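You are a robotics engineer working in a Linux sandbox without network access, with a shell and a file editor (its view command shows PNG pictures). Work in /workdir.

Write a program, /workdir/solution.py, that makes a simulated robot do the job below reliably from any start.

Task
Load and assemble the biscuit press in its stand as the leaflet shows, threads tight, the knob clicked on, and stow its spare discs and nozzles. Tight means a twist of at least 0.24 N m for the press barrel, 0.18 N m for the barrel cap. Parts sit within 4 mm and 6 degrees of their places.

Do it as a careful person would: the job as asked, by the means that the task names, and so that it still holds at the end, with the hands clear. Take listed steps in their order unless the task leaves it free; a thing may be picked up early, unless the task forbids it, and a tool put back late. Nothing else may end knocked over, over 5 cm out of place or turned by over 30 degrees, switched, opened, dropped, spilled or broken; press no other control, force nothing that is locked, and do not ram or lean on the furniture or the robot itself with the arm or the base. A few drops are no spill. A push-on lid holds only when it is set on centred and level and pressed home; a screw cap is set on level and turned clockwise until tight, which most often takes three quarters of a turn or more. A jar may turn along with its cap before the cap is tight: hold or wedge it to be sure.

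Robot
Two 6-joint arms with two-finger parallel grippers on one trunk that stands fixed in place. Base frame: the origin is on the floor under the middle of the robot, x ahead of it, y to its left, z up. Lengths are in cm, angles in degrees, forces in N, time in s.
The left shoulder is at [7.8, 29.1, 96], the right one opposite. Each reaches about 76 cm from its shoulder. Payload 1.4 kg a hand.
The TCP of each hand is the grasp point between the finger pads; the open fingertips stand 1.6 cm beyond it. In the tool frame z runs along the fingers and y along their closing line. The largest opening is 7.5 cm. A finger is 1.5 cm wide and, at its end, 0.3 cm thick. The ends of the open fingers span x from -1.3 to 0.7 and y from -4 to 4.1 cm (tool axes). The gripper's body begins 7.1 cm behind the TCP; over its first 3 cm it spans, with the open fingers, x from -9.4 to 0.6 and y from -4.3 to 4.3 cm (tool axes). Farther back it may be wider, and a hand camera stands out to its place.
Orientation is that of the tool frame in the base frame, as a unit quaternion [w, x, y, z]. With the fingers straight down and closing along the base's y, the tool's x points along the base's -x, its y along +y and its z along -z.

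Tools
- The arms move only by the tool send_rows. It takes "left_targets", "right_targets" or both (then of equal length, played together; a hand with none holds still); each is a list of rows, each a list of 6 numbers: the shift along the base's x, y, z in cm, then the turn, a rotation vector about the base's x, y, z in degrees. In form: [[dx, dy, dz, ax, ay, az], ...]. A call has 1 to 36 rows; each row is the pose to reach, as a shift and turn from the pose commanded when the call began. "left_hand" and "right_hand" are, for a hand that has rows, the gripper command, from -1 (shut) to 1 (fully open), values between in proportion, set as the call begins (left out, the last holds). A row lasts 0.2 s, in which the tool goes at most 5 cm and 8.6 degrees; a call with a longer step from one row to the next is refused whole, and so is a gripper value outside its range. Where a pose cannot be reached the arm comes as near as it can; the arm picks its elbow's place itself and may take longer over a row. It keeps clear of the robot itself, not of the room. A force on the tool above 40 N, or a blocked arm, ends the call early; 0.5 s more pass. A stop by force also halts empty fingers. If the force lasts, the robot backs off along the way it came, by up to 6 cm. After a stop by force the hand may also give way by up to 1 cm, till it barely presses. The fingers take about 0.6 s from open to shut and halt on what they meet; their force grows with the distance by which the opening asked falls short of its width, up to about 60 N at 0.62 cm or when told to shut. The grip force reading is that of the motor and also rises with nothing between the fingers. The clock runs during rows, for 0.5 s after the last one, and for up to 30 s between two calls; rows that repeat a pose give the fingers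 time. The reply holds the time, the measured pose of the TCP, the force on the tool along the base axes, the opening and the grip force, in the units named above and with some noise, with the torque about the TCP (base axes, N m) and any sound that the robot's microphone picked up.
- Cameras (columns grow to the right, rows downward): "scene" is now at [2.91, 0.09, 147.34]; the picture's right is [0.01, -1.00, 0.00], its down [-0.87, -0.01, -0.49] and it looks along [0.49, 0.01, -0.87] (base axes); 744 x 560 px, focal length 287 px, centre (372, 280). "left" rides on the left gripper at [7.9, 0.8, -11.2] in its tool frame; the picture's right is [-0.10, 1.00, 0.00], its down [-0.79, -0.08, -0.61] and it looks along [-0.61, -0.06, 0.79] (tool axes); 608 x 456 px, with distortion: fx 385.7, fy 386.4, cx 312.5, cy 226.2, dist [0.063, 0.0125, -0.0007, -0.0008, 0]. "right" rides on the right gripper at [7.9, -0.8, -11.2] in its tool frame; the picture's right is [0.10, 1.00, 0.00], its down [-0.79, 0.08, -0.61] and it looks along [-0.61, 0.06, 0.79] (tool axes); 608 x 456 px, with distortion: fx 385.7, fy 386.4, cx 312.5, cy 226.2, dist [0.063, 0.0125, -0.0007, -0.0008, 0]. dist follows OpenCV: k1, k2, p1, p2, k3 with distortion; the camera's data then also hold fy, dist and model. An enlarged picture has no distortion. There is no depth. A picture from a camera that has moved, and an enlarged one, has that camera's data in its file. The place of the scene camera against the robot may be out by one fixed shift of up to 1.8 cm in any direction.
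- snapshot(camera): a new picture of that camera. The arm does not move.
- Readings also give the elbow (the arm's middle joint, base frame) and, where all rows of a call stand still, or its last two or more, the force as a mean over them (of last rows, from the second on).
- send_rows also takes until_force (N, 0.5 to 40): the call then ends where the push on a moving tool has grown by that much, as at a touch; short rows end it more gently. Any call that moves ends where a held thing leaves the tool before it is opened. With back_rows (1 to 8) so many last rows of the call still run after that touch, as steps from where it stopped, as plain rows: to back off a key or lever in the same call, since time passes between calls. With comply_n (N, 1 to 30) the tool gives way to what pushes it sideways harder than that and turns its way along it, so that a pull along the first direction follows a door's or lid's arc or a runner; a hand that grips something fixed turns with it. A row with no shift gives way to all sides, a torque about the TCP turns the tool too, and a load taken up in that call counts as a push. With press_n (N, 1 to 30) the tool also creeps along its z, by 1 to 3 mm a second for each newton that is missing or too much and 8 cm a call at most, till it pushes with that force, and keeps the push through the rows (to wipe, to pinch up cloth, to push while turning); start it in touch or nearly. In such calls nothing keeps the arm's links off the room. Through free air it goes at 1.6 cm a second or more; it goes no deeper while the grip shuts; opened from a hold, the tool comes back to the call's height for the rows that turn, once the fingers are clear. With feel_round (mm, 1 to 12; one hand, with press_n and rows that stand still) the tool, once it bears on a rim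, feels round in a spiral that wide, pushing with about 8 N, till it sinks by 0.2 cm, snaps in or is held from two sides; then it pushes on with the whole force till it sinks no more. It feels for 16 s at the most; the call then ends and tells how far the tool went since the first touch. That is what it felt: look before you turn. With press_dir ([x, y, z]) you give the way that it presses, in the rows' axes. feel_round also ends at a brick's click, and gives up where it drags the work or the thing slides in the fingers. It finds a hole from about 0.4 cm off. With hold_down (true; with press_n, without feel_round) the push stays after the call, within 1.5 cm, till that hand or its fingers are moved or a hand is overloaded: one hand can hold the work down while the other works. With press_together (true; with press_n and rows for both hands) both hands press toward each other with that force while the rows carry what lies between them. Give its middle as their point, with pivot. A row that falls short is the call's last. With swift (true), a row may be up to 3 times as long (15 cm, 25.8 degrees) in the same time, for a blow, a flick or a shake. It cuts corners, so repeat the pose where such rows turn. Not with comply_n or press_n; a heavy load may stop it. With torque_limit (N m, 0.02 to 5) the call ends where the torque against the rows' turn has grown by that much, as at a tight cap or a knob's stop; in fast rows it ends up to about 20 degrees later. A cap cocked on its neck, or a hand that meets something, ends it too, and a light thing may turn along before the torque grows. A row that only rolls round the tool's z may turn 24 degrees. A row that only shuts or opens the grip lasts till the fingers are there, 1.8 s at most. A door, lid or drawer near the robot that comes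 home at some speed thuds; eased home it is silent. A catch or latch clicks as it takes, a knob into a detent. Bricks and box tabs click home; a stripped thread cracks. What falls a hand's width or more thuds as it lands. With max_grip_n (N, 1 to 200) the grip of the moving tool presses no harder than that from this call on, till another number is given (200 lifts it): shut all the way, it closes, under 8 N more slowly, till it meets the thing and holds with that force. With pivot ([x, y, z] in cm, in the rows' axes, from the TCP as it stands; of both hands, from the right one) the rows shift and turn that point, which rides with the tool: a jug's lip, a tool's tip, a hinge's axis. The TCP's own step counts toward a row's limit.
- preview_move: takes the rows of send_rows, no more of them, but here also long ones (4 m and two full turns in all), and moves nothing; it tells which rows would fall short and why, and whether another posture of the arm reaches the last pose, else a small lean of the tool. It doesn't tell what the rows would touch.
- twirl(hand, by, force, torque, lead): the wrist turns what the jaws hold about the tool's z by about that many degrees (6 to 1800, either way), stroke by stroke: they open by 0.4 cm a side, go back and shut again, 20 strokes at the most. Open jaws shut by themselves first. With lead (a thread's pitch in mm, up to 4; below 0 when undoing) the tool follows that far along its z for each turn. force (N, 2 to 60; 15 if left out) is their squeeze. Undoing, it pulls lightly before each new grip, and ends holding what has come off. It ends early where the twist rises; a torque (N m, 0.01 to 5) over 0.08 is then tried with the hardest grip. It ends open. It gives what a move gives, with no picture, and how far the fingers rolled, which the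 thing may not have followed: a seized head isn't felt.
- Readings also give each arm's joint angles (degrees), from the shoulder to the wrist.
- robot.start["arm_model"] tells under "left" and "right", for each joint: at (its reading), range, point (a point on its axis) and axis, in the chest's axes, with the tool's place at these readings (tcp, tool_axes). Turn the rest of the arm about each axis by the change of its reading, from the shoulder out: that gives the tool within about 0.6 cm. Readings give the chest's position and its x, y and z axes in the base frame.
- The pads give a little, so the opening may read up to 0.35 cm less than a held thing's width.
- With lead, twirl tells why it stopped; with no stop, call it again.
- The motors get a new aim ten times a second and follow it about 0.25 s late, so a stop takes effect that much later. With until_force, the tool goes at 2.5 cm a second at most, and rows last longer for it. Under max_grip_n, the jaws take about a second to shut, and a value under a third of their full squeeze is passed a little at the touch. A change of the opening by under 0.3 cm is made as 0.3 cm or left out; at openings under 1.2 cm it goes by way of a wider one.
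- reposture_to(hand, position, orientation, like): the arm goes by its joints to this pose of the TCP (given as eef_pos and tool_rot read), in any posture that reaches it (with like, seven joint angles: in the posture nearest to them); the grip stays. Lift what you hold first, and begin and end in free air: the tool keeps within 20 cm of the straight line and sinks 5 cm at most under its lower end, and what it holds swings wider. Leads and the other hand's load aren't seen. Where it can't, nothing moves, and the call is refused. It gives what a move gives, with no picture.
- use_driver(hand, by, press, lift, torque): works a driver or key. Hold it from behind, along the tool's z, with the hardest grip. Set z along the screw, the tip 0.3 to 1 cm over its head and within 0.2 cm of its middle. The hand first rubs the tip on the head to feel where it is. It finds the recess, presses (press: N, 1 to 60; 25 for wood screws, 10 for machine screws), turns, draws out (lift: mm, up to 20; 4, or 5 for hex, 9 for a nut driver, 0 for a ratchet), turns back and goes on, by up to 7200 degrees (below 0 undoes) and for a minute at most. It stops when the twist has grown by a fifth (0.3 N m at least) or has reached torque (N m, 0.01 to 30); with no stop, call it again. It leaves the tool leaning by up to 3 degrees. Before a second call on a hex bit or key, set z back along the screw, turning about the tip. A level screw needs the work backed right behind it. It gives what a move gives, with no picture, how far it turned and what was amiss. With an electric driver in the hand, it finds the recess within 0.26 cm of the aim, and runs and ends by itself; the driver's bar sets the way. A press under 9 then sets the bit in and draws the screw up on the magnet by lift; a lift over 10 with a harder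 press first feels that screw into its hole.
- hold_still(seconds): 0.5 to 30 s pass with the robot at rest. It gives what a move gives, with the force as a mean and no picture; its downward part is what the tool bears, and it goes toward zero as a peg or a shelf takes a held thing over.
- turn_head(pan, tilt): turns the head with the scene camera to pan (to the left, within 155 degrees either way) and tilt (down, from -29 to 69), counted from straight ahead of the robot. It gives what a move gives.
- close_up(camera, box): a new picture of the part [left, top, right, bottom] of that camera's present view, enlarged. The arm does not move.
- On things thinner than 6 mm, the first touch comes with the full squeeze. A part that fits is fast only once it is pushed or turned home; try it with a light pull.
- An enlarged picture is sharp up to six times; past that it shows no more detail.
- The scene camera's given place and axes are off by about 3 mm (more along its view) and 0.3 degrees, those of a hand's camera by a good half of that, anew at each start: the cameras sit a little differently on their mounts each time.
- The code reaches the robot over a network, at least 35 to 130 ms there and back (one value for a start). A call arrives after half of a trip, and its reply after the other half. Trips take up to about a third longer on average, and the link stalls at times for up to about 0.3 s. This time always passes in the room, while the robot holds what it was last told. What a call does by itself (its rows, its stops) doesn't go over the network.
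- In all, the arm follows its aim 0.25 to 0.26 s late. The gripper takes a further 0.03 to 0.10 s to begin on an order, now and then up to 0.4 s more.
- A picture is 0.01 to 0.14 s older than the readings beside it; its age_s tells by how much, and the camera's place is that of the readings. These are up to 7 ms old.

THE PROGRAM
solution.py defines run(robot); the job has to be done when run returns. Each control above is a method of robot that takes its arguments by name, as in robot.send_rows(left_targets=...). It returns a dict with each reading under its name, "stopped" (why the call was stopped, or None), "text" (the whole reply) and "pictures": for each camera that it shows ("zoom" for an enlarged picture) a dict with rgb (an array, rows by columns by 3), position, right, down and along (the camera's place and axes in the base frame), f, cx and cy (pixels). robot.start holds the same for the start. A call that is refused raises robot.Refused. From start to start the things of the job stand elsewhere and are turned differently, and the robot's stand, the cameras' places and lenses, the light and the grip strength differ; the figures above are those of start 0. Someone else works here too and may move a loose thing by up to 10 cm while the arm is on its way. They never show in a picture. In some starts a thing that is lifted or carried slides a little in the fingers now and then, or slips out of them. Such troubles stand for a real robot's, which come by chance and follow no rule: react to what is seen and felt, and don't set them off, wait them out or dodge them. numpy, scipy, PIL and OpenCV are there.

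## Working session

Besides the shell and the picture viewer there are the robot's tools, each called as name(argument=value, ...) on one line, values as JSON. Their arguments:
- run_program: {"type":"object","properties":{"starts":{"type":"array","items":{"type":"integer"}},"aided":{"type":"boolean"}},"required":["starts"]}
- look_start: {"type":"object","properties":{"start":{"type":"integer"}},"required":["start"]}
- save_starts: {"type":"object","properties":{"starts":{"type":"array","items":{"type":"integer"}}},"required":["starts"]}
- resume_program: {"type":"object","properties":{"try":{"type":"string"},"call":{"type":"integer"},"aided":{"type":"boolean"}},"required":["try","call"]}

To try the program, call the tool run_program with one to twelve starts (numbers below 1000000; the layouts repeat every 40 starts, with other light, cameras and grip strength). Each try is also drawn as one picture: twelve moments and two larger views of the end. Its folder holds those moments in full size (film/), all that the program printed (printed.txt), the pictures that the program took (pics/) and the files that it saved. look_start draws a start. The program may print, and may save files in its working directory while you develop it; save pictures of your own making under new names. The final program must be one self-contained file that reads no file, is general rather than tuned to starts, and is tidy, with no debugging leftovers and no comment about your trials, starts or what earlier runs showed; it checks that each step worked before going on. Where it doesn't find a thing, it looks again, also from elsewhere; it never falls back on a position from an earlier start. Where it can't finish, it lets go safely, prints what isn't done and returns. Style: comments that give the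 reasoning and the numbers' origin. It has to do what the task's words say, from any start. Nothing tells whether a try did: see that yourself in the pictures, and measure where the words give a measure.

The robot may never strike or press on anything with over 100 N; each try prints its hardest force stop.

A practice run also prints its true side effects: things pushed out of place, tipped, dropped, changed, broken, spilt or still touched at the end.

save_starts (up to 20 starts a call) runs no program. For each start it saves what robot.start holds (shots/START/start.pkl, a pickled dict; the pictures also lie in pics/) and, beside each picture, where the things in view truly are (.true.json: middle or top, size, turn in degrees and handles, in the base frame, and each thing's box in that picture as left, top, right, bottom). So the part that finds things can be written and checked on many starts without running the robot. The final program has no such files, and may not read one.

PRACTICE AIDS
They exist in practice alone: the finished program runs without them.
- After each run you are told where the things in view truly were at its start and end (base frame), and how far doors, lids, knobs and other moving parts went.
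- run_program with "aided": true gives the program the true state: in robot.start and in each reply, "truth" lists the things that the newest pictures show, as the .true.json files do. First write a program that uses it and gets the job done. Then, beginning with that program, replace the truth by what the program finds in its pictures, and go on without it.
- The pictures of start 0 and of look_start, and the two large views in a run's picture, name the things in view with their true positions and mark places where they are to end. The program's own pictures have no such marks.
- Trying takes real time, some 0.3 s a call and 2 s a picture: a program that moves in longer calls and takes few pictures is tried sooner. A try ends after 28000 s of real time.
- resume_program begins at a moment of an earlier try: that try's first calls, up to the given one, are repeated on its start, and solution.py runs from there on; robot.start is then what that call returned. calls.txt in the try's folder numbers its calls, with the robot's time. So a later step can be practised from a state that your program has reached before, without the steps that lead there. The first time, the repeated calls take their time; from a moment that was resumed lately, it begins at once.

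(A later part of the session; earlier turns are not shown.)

```bash
cd /workdir; wc -l src/*; cat src/a_geometry.py src/b_shapes.py
```

```text
    94 src/a_geometry.py
   111 src/b_shapes.py
   324 src/c_vision.py
   130 src/d_parts.py
   232 src/e_arm.py
   162 src/f_plan.py
    96 src/g_survey.py
   248 src/h_world.py
   188 src/i_handle.py
   401 src/j_job.py
  1986 total
from collections import Counter
from contextlib import suppress
from itertools import chain

import cv2
import numpy as np
from scipy.linalg import block_diag
from scipy.ndimage import distance_transform_edt
from scipy.spatial import ConvexHull
from scipy.spatial.distance import cdist
from scipy.spatial.transform import Rotation

# ---------------------------------------------------------------------------
# Geometry. Lengths are in cm and angles in degrees; a pose is a 4 x 4 matrix.
# ---------------------------------------------------------------------------

X, Y, Z = np.eye(3)
norm = np.linalg.norm


def unit(v):
    return v / (norm(v, axis=-1, keepdims=True) + 1e-12)


def rot(vector):
    return Rotation.from_rotvec(np.radians(vector)).as_matrix()


def rotvec(R):
    return np.degrees(Rotation.from_matrix(R[:3, :3]).as_rotvec())


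def about(axis, degrees):
    """Rotations about the x, y or z axis (0, 1, 2) by an angle or an array of angles."""
    c, s = np.cos(np.radians(degrees)), np.sin(np.radians(degrees))
    i, j = (axis + 1) % 3, (axis + 2) % 3
    R = np.zeros((*np.shape(degrees), 3, 3))
    R[..., axis, axis], R[..., i, i], R[..., j, j], R[..., j, i], R[..., i, j] = 1, c, c, s, -s
    return R


def pose(p=(0, 0, 0), R=np.eye(3)):
    T = np.zeros((*np.broadcast_shapes(np.shape(p)[:-1], R.shape[:-2]), 4, 4))
    T[..., :3, :3], T[..., :3, 3], T[..., 3, 3] = R, p, 1
    return T


def upright(p, yaw=0.0):
    return pose(p, about(2, yaw))


def inv(T):
    return pose(-T[:3, :3].T @ T[:3, 3], T[:3, :3].T)


def apply(T, points):
    points = np.asarray(points, float)
    return points @ np.swapaxes(T[..., :3, :3], -1, -2) + (T[..., None, :3, 3] if T.ndim > 2 else T[:3, 3])


def nudged(T, step):
    """T shifted by step[:3] and turned about its own origin by the rotation vector step[3:]."""
    return pose(T[..., :3, 3] + step[:3], rot(step[3:]) @ T[..., :3, :3])


def step_between(A, B):
    """The step that nudges pose A into pose B."""
    return np.r_[B[:3, 3] - A[:3, 3], rotvec(B[:3, :3] @ A[:3, :3].T)]


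def lifted(T, height):
    return pose(Z * height) @ T


def heading(v):
    return np.degrees(np.arctan2(v[1], v[0]))


def angle(a, b):
    return np.degrees(np.arccos(np.clip(unit(a) @ unit(b), -1, 1)))


def angle_from_down(directions):
    return np.degrees(np.arccos(np.clip(-directions[..., 2], -1, 1)))


def swing(a, b):
    """The least rotation that takes direction a to direction b."""
    return rot(unit(np.cross(a, b)) * angle(a, b))


def wrap(degrees, period=360.0):
    return (degrees + period / 2) % period - period / 2


# ---------------------------------------------------------------------------
# Shapes. A part is a list of solids; a solid is a convex body, perhaps with a
# convex bore through it, and knows the edges that a camera can see of it.
# ---------------------------------------------------------------------------


class Solid:
    def __init__(self, material, planes, corners, bore=None):
        self.material, self.planes, self.corners, self.bore = material, planes, corners, bore
        self.middle = corners.mean(0)
        self.radius = norm(corners - self.middle, axis=1).max()
        self.lines, self.circles, self.flanks = [], [], []

    def hit(self, origin, rays):
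        """Distance along each ray to this solid (inf for a miss) and the face's normal there."""
        enter, leave, face, _ = ray_span(self.planes, origin, rays)
        normal = self.planes[face, :3]
        if self.bore is not None:
            bore_in, bore_out, _, wall = ray_span(self.bore, origin, rays)
            inside = (bore_in < enter) & (enter < bore_out)
            enter = np.where(inside, bore_out, enter)
            normal = np.where(inside[:, None], -self.bore[wall, :3], normal)
        return np.where((enter < leave) & (enter > 0), enter, np.inf), normal


def ray_span(planes, origin, rays):
    """Where rays enter and leave the convex body {x: n.x <= d}, and through which planes."""
    slope = rays @ planes[:, :3].T + 1e-12
    reach = (planes[:, 3] - planes[:, :3] @ origin) / slope
    enter, leave = np.where(slope < 0, reach, -1e9), np.where(slope > 0, reach, 1e9)
    return enter.max(1), leave.min(1), enter.argmax(1), leave.argmin(1)


def block(material, centre, size):
    centre, half = np.array(centre, float), np.array(size) / 2
    signs = np.array([(i, j, k) for i in (-1, 1) for j in (-1, 1) for k in (-1, 1)])
    planes = np.array([[*(s * a), s * a @ centre + a @ half] for a in np.eye(3) for s in (-1, 1)])
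    solid = Solid(material, planes, centre + signs * half)
    solid.lines = [(solid.corners[i], solid.corners[j]) for i in range(8) for j in range(i)
                   if np.abs(signs[i] - signs[j]).sum() == 2]
    return solid


def ring_points(radius, z, count, at=(0, 0), phase=0.0):
    a = np.radians(phase + np.arange(count) * 360 / count)
    return np.c_[at[0] + radius * np.cos(a), at[1] + radius * np.sin(a), np.full(count, float(z))]


def turned(material, z0, z1, r0, r1=None, bore=0.0, at=(0, 0), sides=0, bore_sides=0, edges="bft"):
    """A cylinder or cone about z or, with sides, a prism with r0 from its axis to a flat.
    edges names those worth fitting: b(ottom), f(lank), t(op)."""
    r1 = r0 if r1 is None else r1

    def walls(flats, low, high, scale):
        """Round walls are 24-sided ones that lie just within the solid, so they hide none of its edges."""
        scale = 1 if flats else scale
        n = ring_points(1, scale * (low - high) / (z1 - z0), flats or 24)
        return np.c_[n, scale * low + n[:, :2] @ at + n[:, 2] * z0] / norm(n[0])

    def corners(count, radius, z):
        return ring_points(radius / np.cos(np.pi / count), z, count, at, 180 / count)

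    count = sides or 24
    planes = np.vstack([walls(sides, r0, r1, 0.99), [[0, 0, 1, z1], [0, 0, -1, -z0]]])
    solid = Solid(material, planes, np.vstack([corners(count, r0, z0), corners(count, r1, z1)]),
                  walls(bore_sides, bore, bore, 1) if bore else None)
    for key, z, outer in (("b", z0, r0), ("t", z1, r1)):
        for radius, flats in ((outer, sides), (bore, bore_sides)):
            if key in edges and flats and radius:
                points = corners(flats, radius, z)
                solid.lines += list(zip(points, np.roll(points, 1, 0)))
            elif key in edges and radius:
                solid.circles.append((np.array([*at, z]), radius))
    if "f" in edges and sides:
        solid.lines += list(zip(corners(sides, r0, z0), corners(sides, r1, z1)))
    elif "f" in edges:
        solid.flanks.append((np.array([*at, z0]), r0, z1 - z0, r1))
    return solid


def hull(material, points):
    points = np.array(points, float)
    equations = np.unique(ConvexHull(points).equations.round(6), axis=0)
    return Solid(material, equations * [1, 1, 1, -1], points)


def edge_samples(solids, eye, spacing):
    """Points along all edges and outlines as seen from eye (in the part's frame), their tangents,
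    and whether each lies on a smooth flank."""
    points, tangents, smooth = [], [], []
    for solid in solids:
        lines = [(a, b, False) for a, b in solid.lines]
        for foot, r0, height, r1 in solid.flanks:
            to_eye = eye - foot
            cosine = (r0 + (r1 - r0) * to_eye[2] / height) / norm(to_eye[:2])
            for side in (-1, 1) if abs(cosine) < 1 else ():
                out = rot(Z * (heading(to_eye) + side * np.degrees(np.arccos(cosine)))) @ X
                lines.append((foot + r0 * out, foot + r1 * out + height * Z, True))
        for a, b, flank in lines:
            count = int(norm(b - a) / spacing + 0.5)
            points.append(a + np.outer((np.arange(count) + 0.5) / max(count, 1), b - a))
            tangents.append(np.tile(unit(b - a), (count, 1)))
            smooth += [flank] * count
        for centre, radius in solid.circles:
            out = ring_points(1, 0, max(8, int(2 * np.pi * radius / spacing)))
            points.append(centre + radius * out)
            tangents.append(np.cross(Z, out))
            smooth += [False] * len(out)
    return np.vstack(points), np.vstack(tangents), np.array(smooth)
```

```bash
cd /workdir; cat src/c_vision.py src/d_parts.py
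```

```text
# ---------------------------------------------------------------------------
# Vision. A part's model is projected into a picture and moved until its edges
# lie on edges of the picture that have the right colours on both sides.
# ---------------------------------------------------------------------------

# Hue as (log R/G, log B/G) less that of the table top, which takes out the light's and the
# camera's cast; then the spread toward grey, where glare and shade move it, and across that.
GREY = (0.11, 0.03)
HUES = {
    "table": ((0.0, 0.0), 0.05, 0.05),
    "wood": ((0.32, -0.32), 0.145, 0.06),
    "grey": ((0.09, 0.04), 0.07, 0.06),
    "white": ((0.12, 0.01), 0.06, 0.06),
    "glass": ((0.08, 0.04), 0.07, 0.05),
    "steel": ((0.02, 0.0), 0.13, 0.10),
    "teal": ((-0.78, 0.06), 0.33, 0.09),
    "red": ((1.05, -0.1), 0.38, 0.18),
    "dough": ((0.23, -0.5), 0.15, 0.065),
    "veiled": ((0.195, -0.33), 0.14, 0.035),        # dough, bare or behind the barrel's wall
    "yellow": ((0.27, -1.15), 0.35, 0.12),
    "blue": ((-0.26, 0.48), 0.24, 0.11),
}


def camera_pose(shot):
    axes = np.array([shot["right"], shot["down"], shot["along"]]).T
    return pose(shot["position"], Rotation.from_matrix(axes).as_matrix())


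class Picture:
    def __init__(self, shot, table_hue=None, shrink=1):
        self.shot, self.pose = shot, camera_pose(shot)
        self.focal = np.array([shot["f"], shot.get("fy", shot["f"])]) / shrink
        self.centre = np.array([shot["cx"], shot["cy"]]) / shrink - 0.5     # pixel indices count from its middle
        self.dist = np.array(shot.get("dist", np.zeros(5)), float)
        rgb = cv2.resize(np.asarray(shot["rgb"], np.float32), None, fx=1 / shrink, fy=1 / shrink, interpolation=cv2.INTER_AREA)
        self.rgb = cv2.GaussianBlur(rgb, (0, 0), 0.8)
        self.size = np.array(self.rgb.shape[1::-1])
        logs = np.log(self.rgb + 6)
        hue = logs[..., [0, 2]] - logs[..., [1]]
        self.table_hue, table_light = self.balance(hue, logs[..., 1], table_hue)
        self.hue, self.light = hue - self.table_hue, logs[..., 1] - table_light
        self.maps, self.shrunk = {}, {1: self}

    @staticmethod
    def balance(hue, light, guess):
        """Hue and brightness of the table top: the pale green nearest to the guess, or the greenest one."""
        bright = light[::4, ::4] > np.percentile(light[::4, ::4], 90) - 0.8
        hue, light = hue[::4, ::4][bright], light[::4, ::4][bright]
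        if guess is None:
            counts, edges, _ = np.histogram2d(*hue.T, bins=64, range=[(-0.32, 0.32)] * 2)
            counts = cv2.GaussianBlur(counts, (0, 0), 1.5)
            modes = np.argwhere((counts == cv2.dilate(counts, np.ones((5, 5)))) & (counts > 0.06 * counts.max()))
            guess = edges[modes[np.argmin(modes @ (2, 1))]] + 0.005
        for _ in range(4):
            weight = np.exp(-0.5 * ((hue - guess) ** 2).sum(1) / 0.025 ** 2) + 1e-9
            guess = weight @ hue / weight.sum()
        return guess.astype(np.float32), float(weight @ light / weight.sum())

    def coarse(self, body):
        """This picture shrunk until the body is some 50 pixels across, for searching."""
        radius = np.ptp(body.corners, axis=0).max() / 2 * self.focal[0] / norm(body.pose[:3, 3] - self.pose[:3, 3])
        shrink = 4 if radius > 110 else 2 if radius > 45 else 1
        if shrink not in self.shrunk:
            self.shrunk[shrink] = Picture(self.shot, self.table_hue, shrink)
        self.shrunk[shrink].pose = self.pose
        return self.shrunk[shrink]

    def likeness(self, material):
        """How well each pixel's colour suits a material, from 0 to 1."""
        if material not in self.maps:
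            if material == "black":
                like = np.clip((-0.3 - self.light) / 0.3, 0, 1) * (norm(self.hue - (0.17, 0.07), axis=2) < 0.3)
            elif material == "mirror":      # polished steel takes on any colour that is near it
                like = 0.6 + 0.4 * self.likeness("steel")
            elif material == "hollow":      # the inside of a nozzle is dark, unless light comes in from below
                like = 0.7 + 0.3 * self.likeness("black")
            elif material == "thread":      # white ridges on clear plastic: lighter than all that is near them
                lighter = cv2.GaussianBlur(self.light, (0, 0), 1) - cv2.GaussianBlur(self.light, (0, 0), 9)
                like = np.clip(lighter / 0.1, 0, 1) * (norm(self.hue - HUES["white"][0], axis=2) < 0.15)
            else:
                mean, along, across = HUES[material]
                a = unit(np.subtract(mean, GREY))
                off = (self.hue - np.float32(mean)) @ np.float32([a / along, [a[1] / across, -a[0] / across]]).T
                like = np.exp(-(off ** 2).sum(2) ** 2 / 16)
                if norm(mean) < 0.2:        # as neutral as the black fingers, but far brighter
                    like *= np.clip((self.light + (1.3 if material == "steel" else 0.9)) / 0.3, 0, 1)
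                else:                       # deep shade has no hue to go by
                    like = np.maximum(like, 0.5 * np.clip((-1.1 - self.light) / 0.4, 0, 1))
                if material == "white":
                    like *= np.clip(0.7 + self.light * 1.2, 0.7, 1)
            self.maps[material] = like.astype(np.float32)
        return self.maps[material]

    def project(self, points):
        """Pixels of points given in the camera's frame."""
        x, y = (points[..., :2] / np.maximum(points[..., 2:], 0.5)).T
        k1, k2, p1, p2, k3 = self.dist
        r2 = np.minimum(x * x + y * y, 2)
        scale = 1 + r2 * (k1 + r2 * (k2 + r2 * k3))
        return np.array([x * scale + 2 * p1 * x * y + p2 * (r2 + 2 * x * x),
                         y * scale + 2 * p2 * x * y + p1 * (r2 + 2 * y * y)]).T * self.focal + self.centre

    def pixel(self, points):
        return self.project(apply(inv(self.pose), points))

    def rays(self, pixels):
        """Unit rays through pixels, in the camera's frame."""
        flat = (np.array(pixels, float).reshape(-1, 1, 2) - self.centre) / self.focal
        flat = cv2.undistortPoints(flat, np.eye(3), self.dist)[:, 0]
        return unit(np.c_[flat, np.ones(len(flat))])

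    def at_height(self, pixels, z):
        rays = self.rays(pixels) @ self.pose[:3, :3].T
        return self.pose[:3, 3] + rays * (z - self.pose[2, 3]) / np.minimum(rays[:, 2:], -0.05)


def sample(image, pixels):
    pixels = np.ascontiguousarray(pixels, np.float32)
    return cv2.remap(image, pixels, None, cv2.INTER_LINEAR, borderMode=cv2.BORDER_REPLICATE)


def spread(shift, turn):
    """A pose's covariance from standard deviations of its shift (cm) and turn (degrees)."""
    return np.diag(np.r_[np.ones(3) * shift, np.ones(3) * turn] ** 2)


EXACT = spread(1e-3, 1e-3)


class Body:
    """A shape at a pose. A held one rides with the camera, so the camera's error does not move it."""

    def __init__(self, solids, T, held=False):
        self.solids, self.pose, self.held = solids, T, held
        self.corners = np.vstack([solid.corners for solid in solids])


def cast(placed, rays):
    """For rays from the camera and (solids, pose in the camera's frame) pairs:
    the distance, the pair's index, the material and the normal of the nearest hit."""
    depth, owner = np.full(len(rays), np.inf), np.full(len(rays), -1)
    material, normal = np.full(len(rays), "", "U8"), np.zeros((len(rays), 3))
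    for index, (solids, T) in enumerate(placed):
        eye, local = inv(T)[:3, 3], rays @ T[:3, :3]
        for solid in solids:
            to_middle = solid.middle - eye
            near = np.flatnonzero(to_middle @ to_middle - (local @ to_middle) ** 2 < solid.radius ** 2)
            if len(near):
                distance, facing = solid.hit(eye, local[near])
                wins = distance < depth[near]
                near = near[wins]
                depth[near], owner[near], material[near] = distance[wins], index, solid.material
                normal[near] = facing[wins] @ T[:3, :3].T
    return depth, owner, material, normal


class Outline:
    """The visible edge points of the first placed body, with the material on either side of each."""

    def __init__(self, picture, placed, most=600):
        solids, T = placed[0]
        spacing = max(4 * norm(T[:3, 3]) / picture.focal[0], 0.12)
        points, tangents, smooth = edge_samples(solids, inv(T)[:3, 3], spacing)
        points, tangents = apply(T, points), tangents @ T[:3, :3].T
        pixels = picture.project(points)
        keep = (points[:, 2] > 3) & (pixels > 5).all(1) & (pixels < picture.size - 6).all(1)
        self.framed = keep.mean()
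        points, tangents, smooth, pixels = points[keep], tangents[keep], smooth[keep], pixels[keep]
        across = unit(np.cross(points, tangents))
        normals = unit(picture.project(points + 0.01 * across) - pixels)
        along = unit(picture.project(points + 0.01 * tangents) - pixels)
        normals = unit(normals - along * (normals * along).sum(1, keepdims=True))

        # One ray to each point tells whether it is in sight; one to either side what borders on it.
        reach, offset = norm(points, axis=1), 1.6 / picture.focal[0]
        rays = unit(np.vstack([unit(points) + side * offset * across for side in (-1, 1, 0)]))
        depth, owner, material, facing = (a.reshape(3, len(points), *a.shape[1:]) for a in cast(placed, rays))
        in_sight = depth[2] > reach - 0.08
        covered = (depth[:2] < reach - np.where(owner[:2] == 0, np.where(smooth, 2.0, 0.8), 0.15)).any(0)
        own = (owner[:2] == 0) & (depth[:2] < reach + 0.8)
        crease = ((facing[0] * facing[1]).sum(1) < 0.7) | ~own.all(0) | (material[0] != material[1])
        keep = np.flatnonzero(in_sight & ~covered & own.any(0) & crease)
        self.length = len(keep) * spacing
        keep = keep[np.linspace(0, len(keep) - 1, min(most, len(keep))).astype(int)]
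        self.points, self.pixels, self.normals, self.material = points[keep], pixels[keep], normals[keep], material[:2, keep]
        # A mere change of shading is a weaker clue than a change of colour.
        self.weight = np.where(self.material[0] == self.material[1], 0.4, 1.0)

    def colour_match(self, picture, pixels):
        """How well the colours beside the given places (points x trials x 2) suit each edge point."""
        match = np.ones(pixels.shape[:2], np.float32)
        for first, second in set(zip(*self.material)):
            rows = (self.material[0] == first) & (self.material[1] == second)
            for side, this, other in ((-1, first, second), (1, second, first)):
                beside = pixels[rows] + 2.2 * side * self.normals[rows, None]
                if this and (this, other) != ("glass", "thread"):
                    match[rows] *= 0.15 + 0.85 * sample(picture.likeness(this), beside)
                elif other not in ("mirror", "hollow", "glass"):
                    match[rows] *= 1 - 0.7 * sample(picture.likeness(other), beside)
        return match

    def contrast(self, picture, pixels):
        """Strength of the picture's edge across the outline at the given places; 1 is a faint edge."""
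        n = self.normals[:, None]
        t = n[..., ::-1] * (1, -1)
        step = sum(sample(picture.rgb, pixels + 0.7 * n + k * t) - sample(picture.rgb, pixels - 0.7 * n + k * t)
                   for k in (-1.5, 0, 1.5))
        return norm(step, axis=2) / (0.1 * sample(picture.rgb, pixels).mean(2) + 5)

    def candidates(self, picture, window):
        """Up to three edges of the picture along each point's normal: their offsets and merits."""
        offsets = np.arange(-window, window + 0.1, 0.5)
        pixels = self.pixels[:, None] + offsets[:, None] * self.normals[:, None]
        strength = self.contrast(picture, pixels)
        before, here, after = strength[:, :-2], strength[:, 1:-1], strength[:, 2:]
        merit = ((here > before) & (here >= after)) * here ** 2 / (1 + here ** 2) * self.colour_match(picture, pixels[:, 1:-1])
        exact = offsets[1:-1] + 0.25 * (before - after) / np.minimum(before - 2 * here + after, -1e-6)
        best = np.argsort(-merit, axis=1)[:, :3]
        return np.take_along_axis(exact, best, 1), np.take_along_axis(merit, best, 1)

    def best_shift(self, picture, radius):
        """The shift of the whole outline (pixels) at which it suits the picture best, and how well."""
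        shift = np.zeros(2)
        for span, pitch in ((radius, max(2.5, radius / 20)), (2, 1.0)):
            grid = np.arange(-span, span + 0.1, pitch)
            shifts = shift + np.stack(np.meshgrid(grid, grid), -1).reshape(-1, 2)
            pixels = self.pixels[:, None] + shifts
            strength = self.contrast(picture, pixels) ** 2
            merit = self.weight @ (strength / (1 + strength) * self.colour_match(picture, pixels))
            shift = shifts[np.argmax(merit)]
        return shift, merit.max() / self.weight.sum()


class Fit:
    """The most likely poses of a body and of the camera, given a picture and how sure both were before.
    score: the share of the body's visible outline that the picture bears out; evenness: how the outline's worse half
    compares with that; seen: the outline's length in cm; framed: the share of the body that lies within the picture."""

    def __init__(self, picture, body, covariance, others, camera_covariance=EXACT):
        self.picture, self.body, self.others, self.start = picture, body, others, (picture.pose, body.pose)
        self.prior = self.information = np.linalg.inv(block_diag(camera_covariance, covariance))
        self.state, self.score, self.evenness, self.seen, self.framed = np.zeros(12), 0.0, 0.0, 0.0, 0.0

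    @property
    def camera(self):
        return nudged(self.start[0], self.state[:6])

    @property
    def camera_covariance(self):
        return np.linalg.inv(self.information)[:6, :6]

    @property
    def pose(self):
        return nudged(self.start[1], self.state[6:])

    def placed(self):
        views = inv(self.camera), inv(self.start[0])
        return [(b.solids, views[b.held] @ T) for b, T in [(self.body, self.pose)] + [(b, b.pose) for b in self.others]]

    def jacobian(self, picture, P, directions):
        """Pixels that each point moves along its direction for a unit change of the state."""
        R = self.camera[:3, :3]
        pull = picture.focal[0] / P[:, 2:] * np.c_[directions, -(directions * P[:, :2]).sum(1) / P[:, 2]]
        arms = P, P - apply(inv(self.camera), self.pose[:3, 3])
        camera, body = (np.c_[pull @ R.T, np.radians(np.cross(arm, pull) @ R.T)] for arm in arms)
        return np.c_[-camera, body]

    def slide(self, reach):
        """Slides the whole outline up to reach (cm) across the picture to where it suits best."""
        picture = self.picture.coarse(self.body)
        outline = Outline(picture, self.placed(), 110)
        if len(outline.points) >= 8:
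            shift, self.score = outline.best_shift(picture, reach * picture.focal[0] / outline.points[:, 2].mean())
            J = np.array([self.jacobian(picture, outline.points, np.tile(d, (len(outline.points), 1))).mean(0) for d in np.eye(2)])
            self.state += np.linalg.solve(self.prior + J.T @ J, J.T @ shift - self.prior @ self.state)
        return self

    def refine(self):
        coarse = self.picture.coarse(self.body)
        for picture, window, widths in ((coarse, 8, (4, 3, 2, 1.5)), (coarse, 4, (2, 1.5, 1)),
                                        (self.picture, 6, (3, 2, 1.5, 1)), (self.picture, 3, (1, 0.7, 0.7, 0.6))):
            outline = Outline(picture, self.placed())
            self.score, self.seen, self.framed = 0.0, outline.length, outline.framed
            if len(outline.points) < 8:
                break
            J, change = self.jacobian(picture, outline.points, outline.normals), np.zeros(12)
            offsets, merits = outline.candidates(picture, window)
            for width in widths:
                vote = merits * np.exp(-0.5 * ((offsets - (J @ change)[:, None]) / width) ** 2)
                share = vote / (vote.sum(1, keepdims=True) + 0.15)
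                trust = share.sum(1) * outline.weight / max(width, 1.0) ** 2
                target = (share * offsets).sum(1) / (share.sum(1) + 1e-9)
                self.information = self.prior + J.T @ (J * trust[:, None])
                change = np.linalg.solve(self.information, J.T @ (trust * target) - self.prior @ self.state)
            self.state += change
            support = (merits * (np.abs(offsets - (J @ change)[:, None]) < 1.3)).max(1)
            self.score = support @ outline.weight / outline.weight.sum()
            centred = outline.pixels - outline.pixels.mean(0)
            halves = np.array_split(np.argsort(centred @ np.linalg.svd(centred, full_matrices=False)[2][0]), 2)
            self.evenness = min(np.average(support[half], weights=outline.weight[half]) for half in halves) / (self.score + 1e-6)
        self.score *= np.sqrt(self.colour_share(0))
        return self

    def colour_share(self, index):
        """How well the colours suit the body within its outline (index 0), or bare table around it (index -1)."""
        placed = self.placed()
        pixels = self.picture.project(apply(placed[0][1], self.body.corners))
        margin = 0.2 * np.ptp(pixels, axis=0) * (index < 0)
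        low, high = np.clip([pixels.min(0) - margin, pixels.max(0) + margin], 0, self.picture.size - 1)
        grid = np.stack(np.meshgrid(*np.linspace(low, high, 22).T), -1).reshape(-1, 2)
        _, owner, material, _ = cast(placed, self.picture.rays(grid))
        like = [sample(self.picture.likeness(m or "table"), grid[None, (owner == index) & (material == m)])[0]
                for m in set(material[owner == index]) - {"glass", "thread"}]
        return np.concatenate(like + [np.full(12, 0.6)]).mean()     # a few pixels alone tell little


def track(picture, body, covariance, others, reach, camera_covariance=EXACT, if_moved=None):
    """Fits a body where it is thought to be and, in case it has moved, up to reach (cm) from there.
    The second fit can be caught by a shadow or a print, so it has to be clearly the better one to count."""
    near = Fit(picture, body, covariance, others, camera_covariance).refine()
    far = Fit(picture, body, covariance if if_moved is None else if_moved, others, camera_covariance).slide(reach).refine()
    return far if far.score > 1.15 * near.score + 0.01 else near

# ---------------------------------------------------------------------------
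# The things of the job. Sizes are measured from enlarged camera pictures. A
# part's z axis points up as it sits in the press; its origin is at its foot.
# ---------------------------------------------------------------------------

BOARD = 2.2     # the stand's top face, above the table
SOCKET, SLOTS, PEGS = (-5.8, 0), ((2.5, 2.4), (2.5, -2.4)), ((8.3, 2.4), (8.3, -2.4))
PEDESTAL, BLOCK_SLOTS = (-3.8, 0), ((3.5, 2.2), (3.5, -2.2))
DISC_RADIUS = 2.2


def slot_walls(x, y, floor):
    return [wall for side in (-1, 1) for wall in (
        block("wood", (x, y + side * 0.55, floor + 0.8), (5.4, 0.4, 1.6)),
        block("wood", (x + side * 2.465, y, floor + 0.8), (0.47, 0.7, 1.6)))]


def stand_solids():
    hexagon = dict(bore=2.87, at=SOCKET, sides=6, bore_sides=6)
    solids = [block("wood", (0, 0, BOARD - 0.9), (20.96, 9.5, 1.8)),
              turned("wood", BOARD, BOARD + 0.6, 3.52, edges="b", **hexagon),
              turned("grey", BOARD + 0.6, BOARD + 0.62, 3.52, edges="t", **hexagon)]
    for slot, peg in zip(SLOTS, PEGS):
        solids += slot_walls(*slot, BOARD) + [turned("wood", BOARD, BOARD + 0.8, 0.83, at=peg),
                                              turned("wood", BOARD + 0.8, BOARD + 1.17, 0.83, 0.55, at=peg, edges="ft")]
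    return solids


def block_solids():
    return [block("wood", (0, 0, 0.6), (14, 8, 1.2)), turned("wood", 1.2, 2.2, 1.3, at=PEDESTAL, edges=""),
            *slot_walls(*BLOCK_SLOTS[0], 1.2), *slot_walls(*BLOCK_SLOTS[1], 1.2)]


def finger_solids(opening):
    """Both fingers and the gripper's body, in the tool frame. A finger is a tapering plate,
    given by z, front edge, back edge and thickness of five sections."""
    sections = ((1.6, 0.68, -0.69, 0.15), (-1.09, 0.57, -2.68, 0.74), (-2.56, 0.72, -3.56, 1.16),
                (-4.52, 0.7, -4.77, 2.01), (-6.2, 0.7, -6.5, 2.4))
    solids = [block("black", (-4.3, 0, -9), (10.4, 18, 5.8))]
    solids[0].lines = []
    for side in (-1, 1):
        corners = np.array([[(x, side * (opening / 2 + 0.04 + y), z) for x, y in ((front, thick), (back, 0), (front, 0), (back, 0.5 * thick))]
                            for z, front, back, thick in sections])
        for k in range(4):
            solids.append(hull("black", corners[k:k + 2].reshape(-1, 3)))
            # The edges that stand out against the table as the hand's camera sees them.
            solids[-1].lines = [corners[k:k + 2, 0]] * (k < 3) + [corners[k:k + 2, 1]] * (k < 2) + [corners[0, 1:3]] * (k == 0)
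    return solids


class Part(Body):
    """colour: the material to search for, and mark: its height on the part.
    grip: height on the axis that the pads close on; reach: how far the fingertips go past that point.
    width: the opening there; squeeze: the grip force in N; give: how much less the opening may read.
    period: the turn about z after which the part looks the same (0 if it is round)."""

    def __init__(self, name, solids, colour, mark, grip=0.0, reach=0.0, width=0.0, squeeze=25, give=0.4, period=0, two_sided=False):
        super().__init__(solids, None)
        self.name, self.colour, self.mark, self.period, self.two_sided = name, colour, mark, period, two_sided
        self.grip, self.reach, self.width, self.squeeze, self.give = grip, reach, width, squeeze, give
        self.height, self.radius = self.corners[:, 2].max(), norm(self.corners[:, :2], axis=1).max()
        self.laid_out = pose()      # how it lies on the table at the start
        self.carrier = None         # what it lies on, if that is not the table
        self.seat = None            # its pose in the stand's frame, once it is in place
        self.not_at = []            # places where a close look did not find it
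        self.done = False           # whether its step of the leaflet is finished

    @property
    def middle(self):
        return apply(self.pose, Z * self.height / 2)

    @property
    def tilt(self):
        return angle(self.pose[:3, 2], Z)


def make_parts():
    def disc(colour):
        return Part(f"{colour} disc", [turned(colour, 0, 0.4, DISC_RADIUS - 0.02)], colour, 0.4, 0.2, 0.2, 4.4, two_sided=True)

    def nozzle(name):
        return Part(name, [turned("mirror", 0, 1.29, 1.25), turned("mirror", 1.29, 3.8, 1.25, 0.54, bore=0.44, edges="ft"),
                           turned("hollow", 3.7, 3.78, 0.44, edges="")], "steel", 2.6, 0.9, 0.55, 2.5)

    parts = [
        Part("stand", stand_solids(), "wood", BOARD, period=360),
        Part("drying block", block_solids(), "wood", 1.2, period=360),
        Part("saucer", [turned("white", 0, 1.1, 2.8, 4.2, bore=2.6, edges="t")], "white", 0.8),
        Part("ring", [turned("teal", 0, 0.4, 2.8, bore=1.8, sides=6), turned("teal", 0.4, 1.6, 2.8, bore=2.3, sides=6)],
             "teal", 1.2, 1.3, 0.35, 5.6, period=60),
        Part("cap", [turned("teal", 0, 1.5, 2.7, bore=0.48)], "teal", 1.2, 0.9, 0.6, 5.4),
        Part("barrel", [turned("glass", 0.01, 10, 2.2, bore=2.0, edges="f"), turned("teal", 1.3, 2.0, 2.23, bore=2.15, edges="bt"),
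                        *(turned("thread", *ends, 2.28, bore=2.16, edges="bt") for ends in ((0, 0.57), (9.5, 9.95)))],
             "teal", 1.65, 8.6, 1.0, 4.4),
        # Soft food keeps a dent from about 7 N on, and a light grip comes out 2 to 3 N harder than asked.
        Part("dough", [turned("dough", 0, 1.2, 1.67, 1.75, edges="bf"), turned("dough", 1.2, 3.65, 1.75, edges="f"),
                       turned("dough", 3.65, 4.85, 1.75, 1.67, edges="ft")],
             "dough", 3.5, 3.3, 0.8, 3.5, squeeze=3, give=1.0, two_sided=True),
        Part("plunger", [turned("white", 0, 0.67, 1.9), turned("mirror", 0.67, 9.07, 0.4, edges="ft"),
                         turned("mirror", 9.07, 9.2, 0.4, 0.28, edges="t")], "white", 0.6, 8.0, 1.2, 0.8),
        Part("knob", [turned("white", 0, 1.57, 1.0, 1.1, edges="bf"), turned("white", 1.57, 2.45, 1.8),
                      turned("white", 2.45, 2.72, 1.8, 1.68, edges="ft"), turned("white", 2.72, 2.9, 1.68, 1.35, edges="t")],
             "white", 2.5, 2.1, 0.8, 3.6),
        disc("red"), disc("blue"), disc("yellow"), nozzle("first nozzle"), nozzle("second nozzle")]
    parts = {part.name: part for part in parts}
    parts["barrel"].laid_out, parts["dough"].laid_out = resting_poses(parts["barrel"])[1], pose(0.4 * Z)
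    for name in ("saucer", "red disc", "blue disc", "yellow disc"):     # found by way of the dough and the drying block
        parts[name].laid_out = None
        parts["dough" if name == "saucer" else name].carrier = parts["saucer" if name == "saucer" else "drying block"]
    return parts


def on_edge(x, y, floor):
    """A disc standing in a slot that runs along x."""
    return pose((x, y + 0.2, floor + DISC_RADIUS), about(0, 90))


def resting_poses(part):
    """The ways a round part can lie on a flat top at the origin: one for each long edge of its profile."""
    radii = part.corners[:, 0] if part.period else norm(part.corners[:, :2], axis=1)
    profile = np.c_[np.r_[radii, -radii], np.tile(part.corners[:, 2], 2)].round(3)
    outline, poses = ConvexHull(profile), []
    lengths = norm(np.diff(profile[outline.simplices], axis=1)[:, 0], axis=1)
    for length, (out, up, offset) in sorted(zip(lengths, outline.equations), key=lambda edge: -edge[0]):
        if out > -1e-6 and length > 0.9 and not (part.two_sided and up > 0.99):
            R = about(1, np.degrees(np.arctan2(out, -up)))
            if all(angle(R[:, 2], T[:3, 2]) > 8 for T in poses):
                poses.append(pose((-R[0, 2] * part.mark, 0, -offset), R))
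    return sorted(poses, key=lambda T: -T[2, 2])
```

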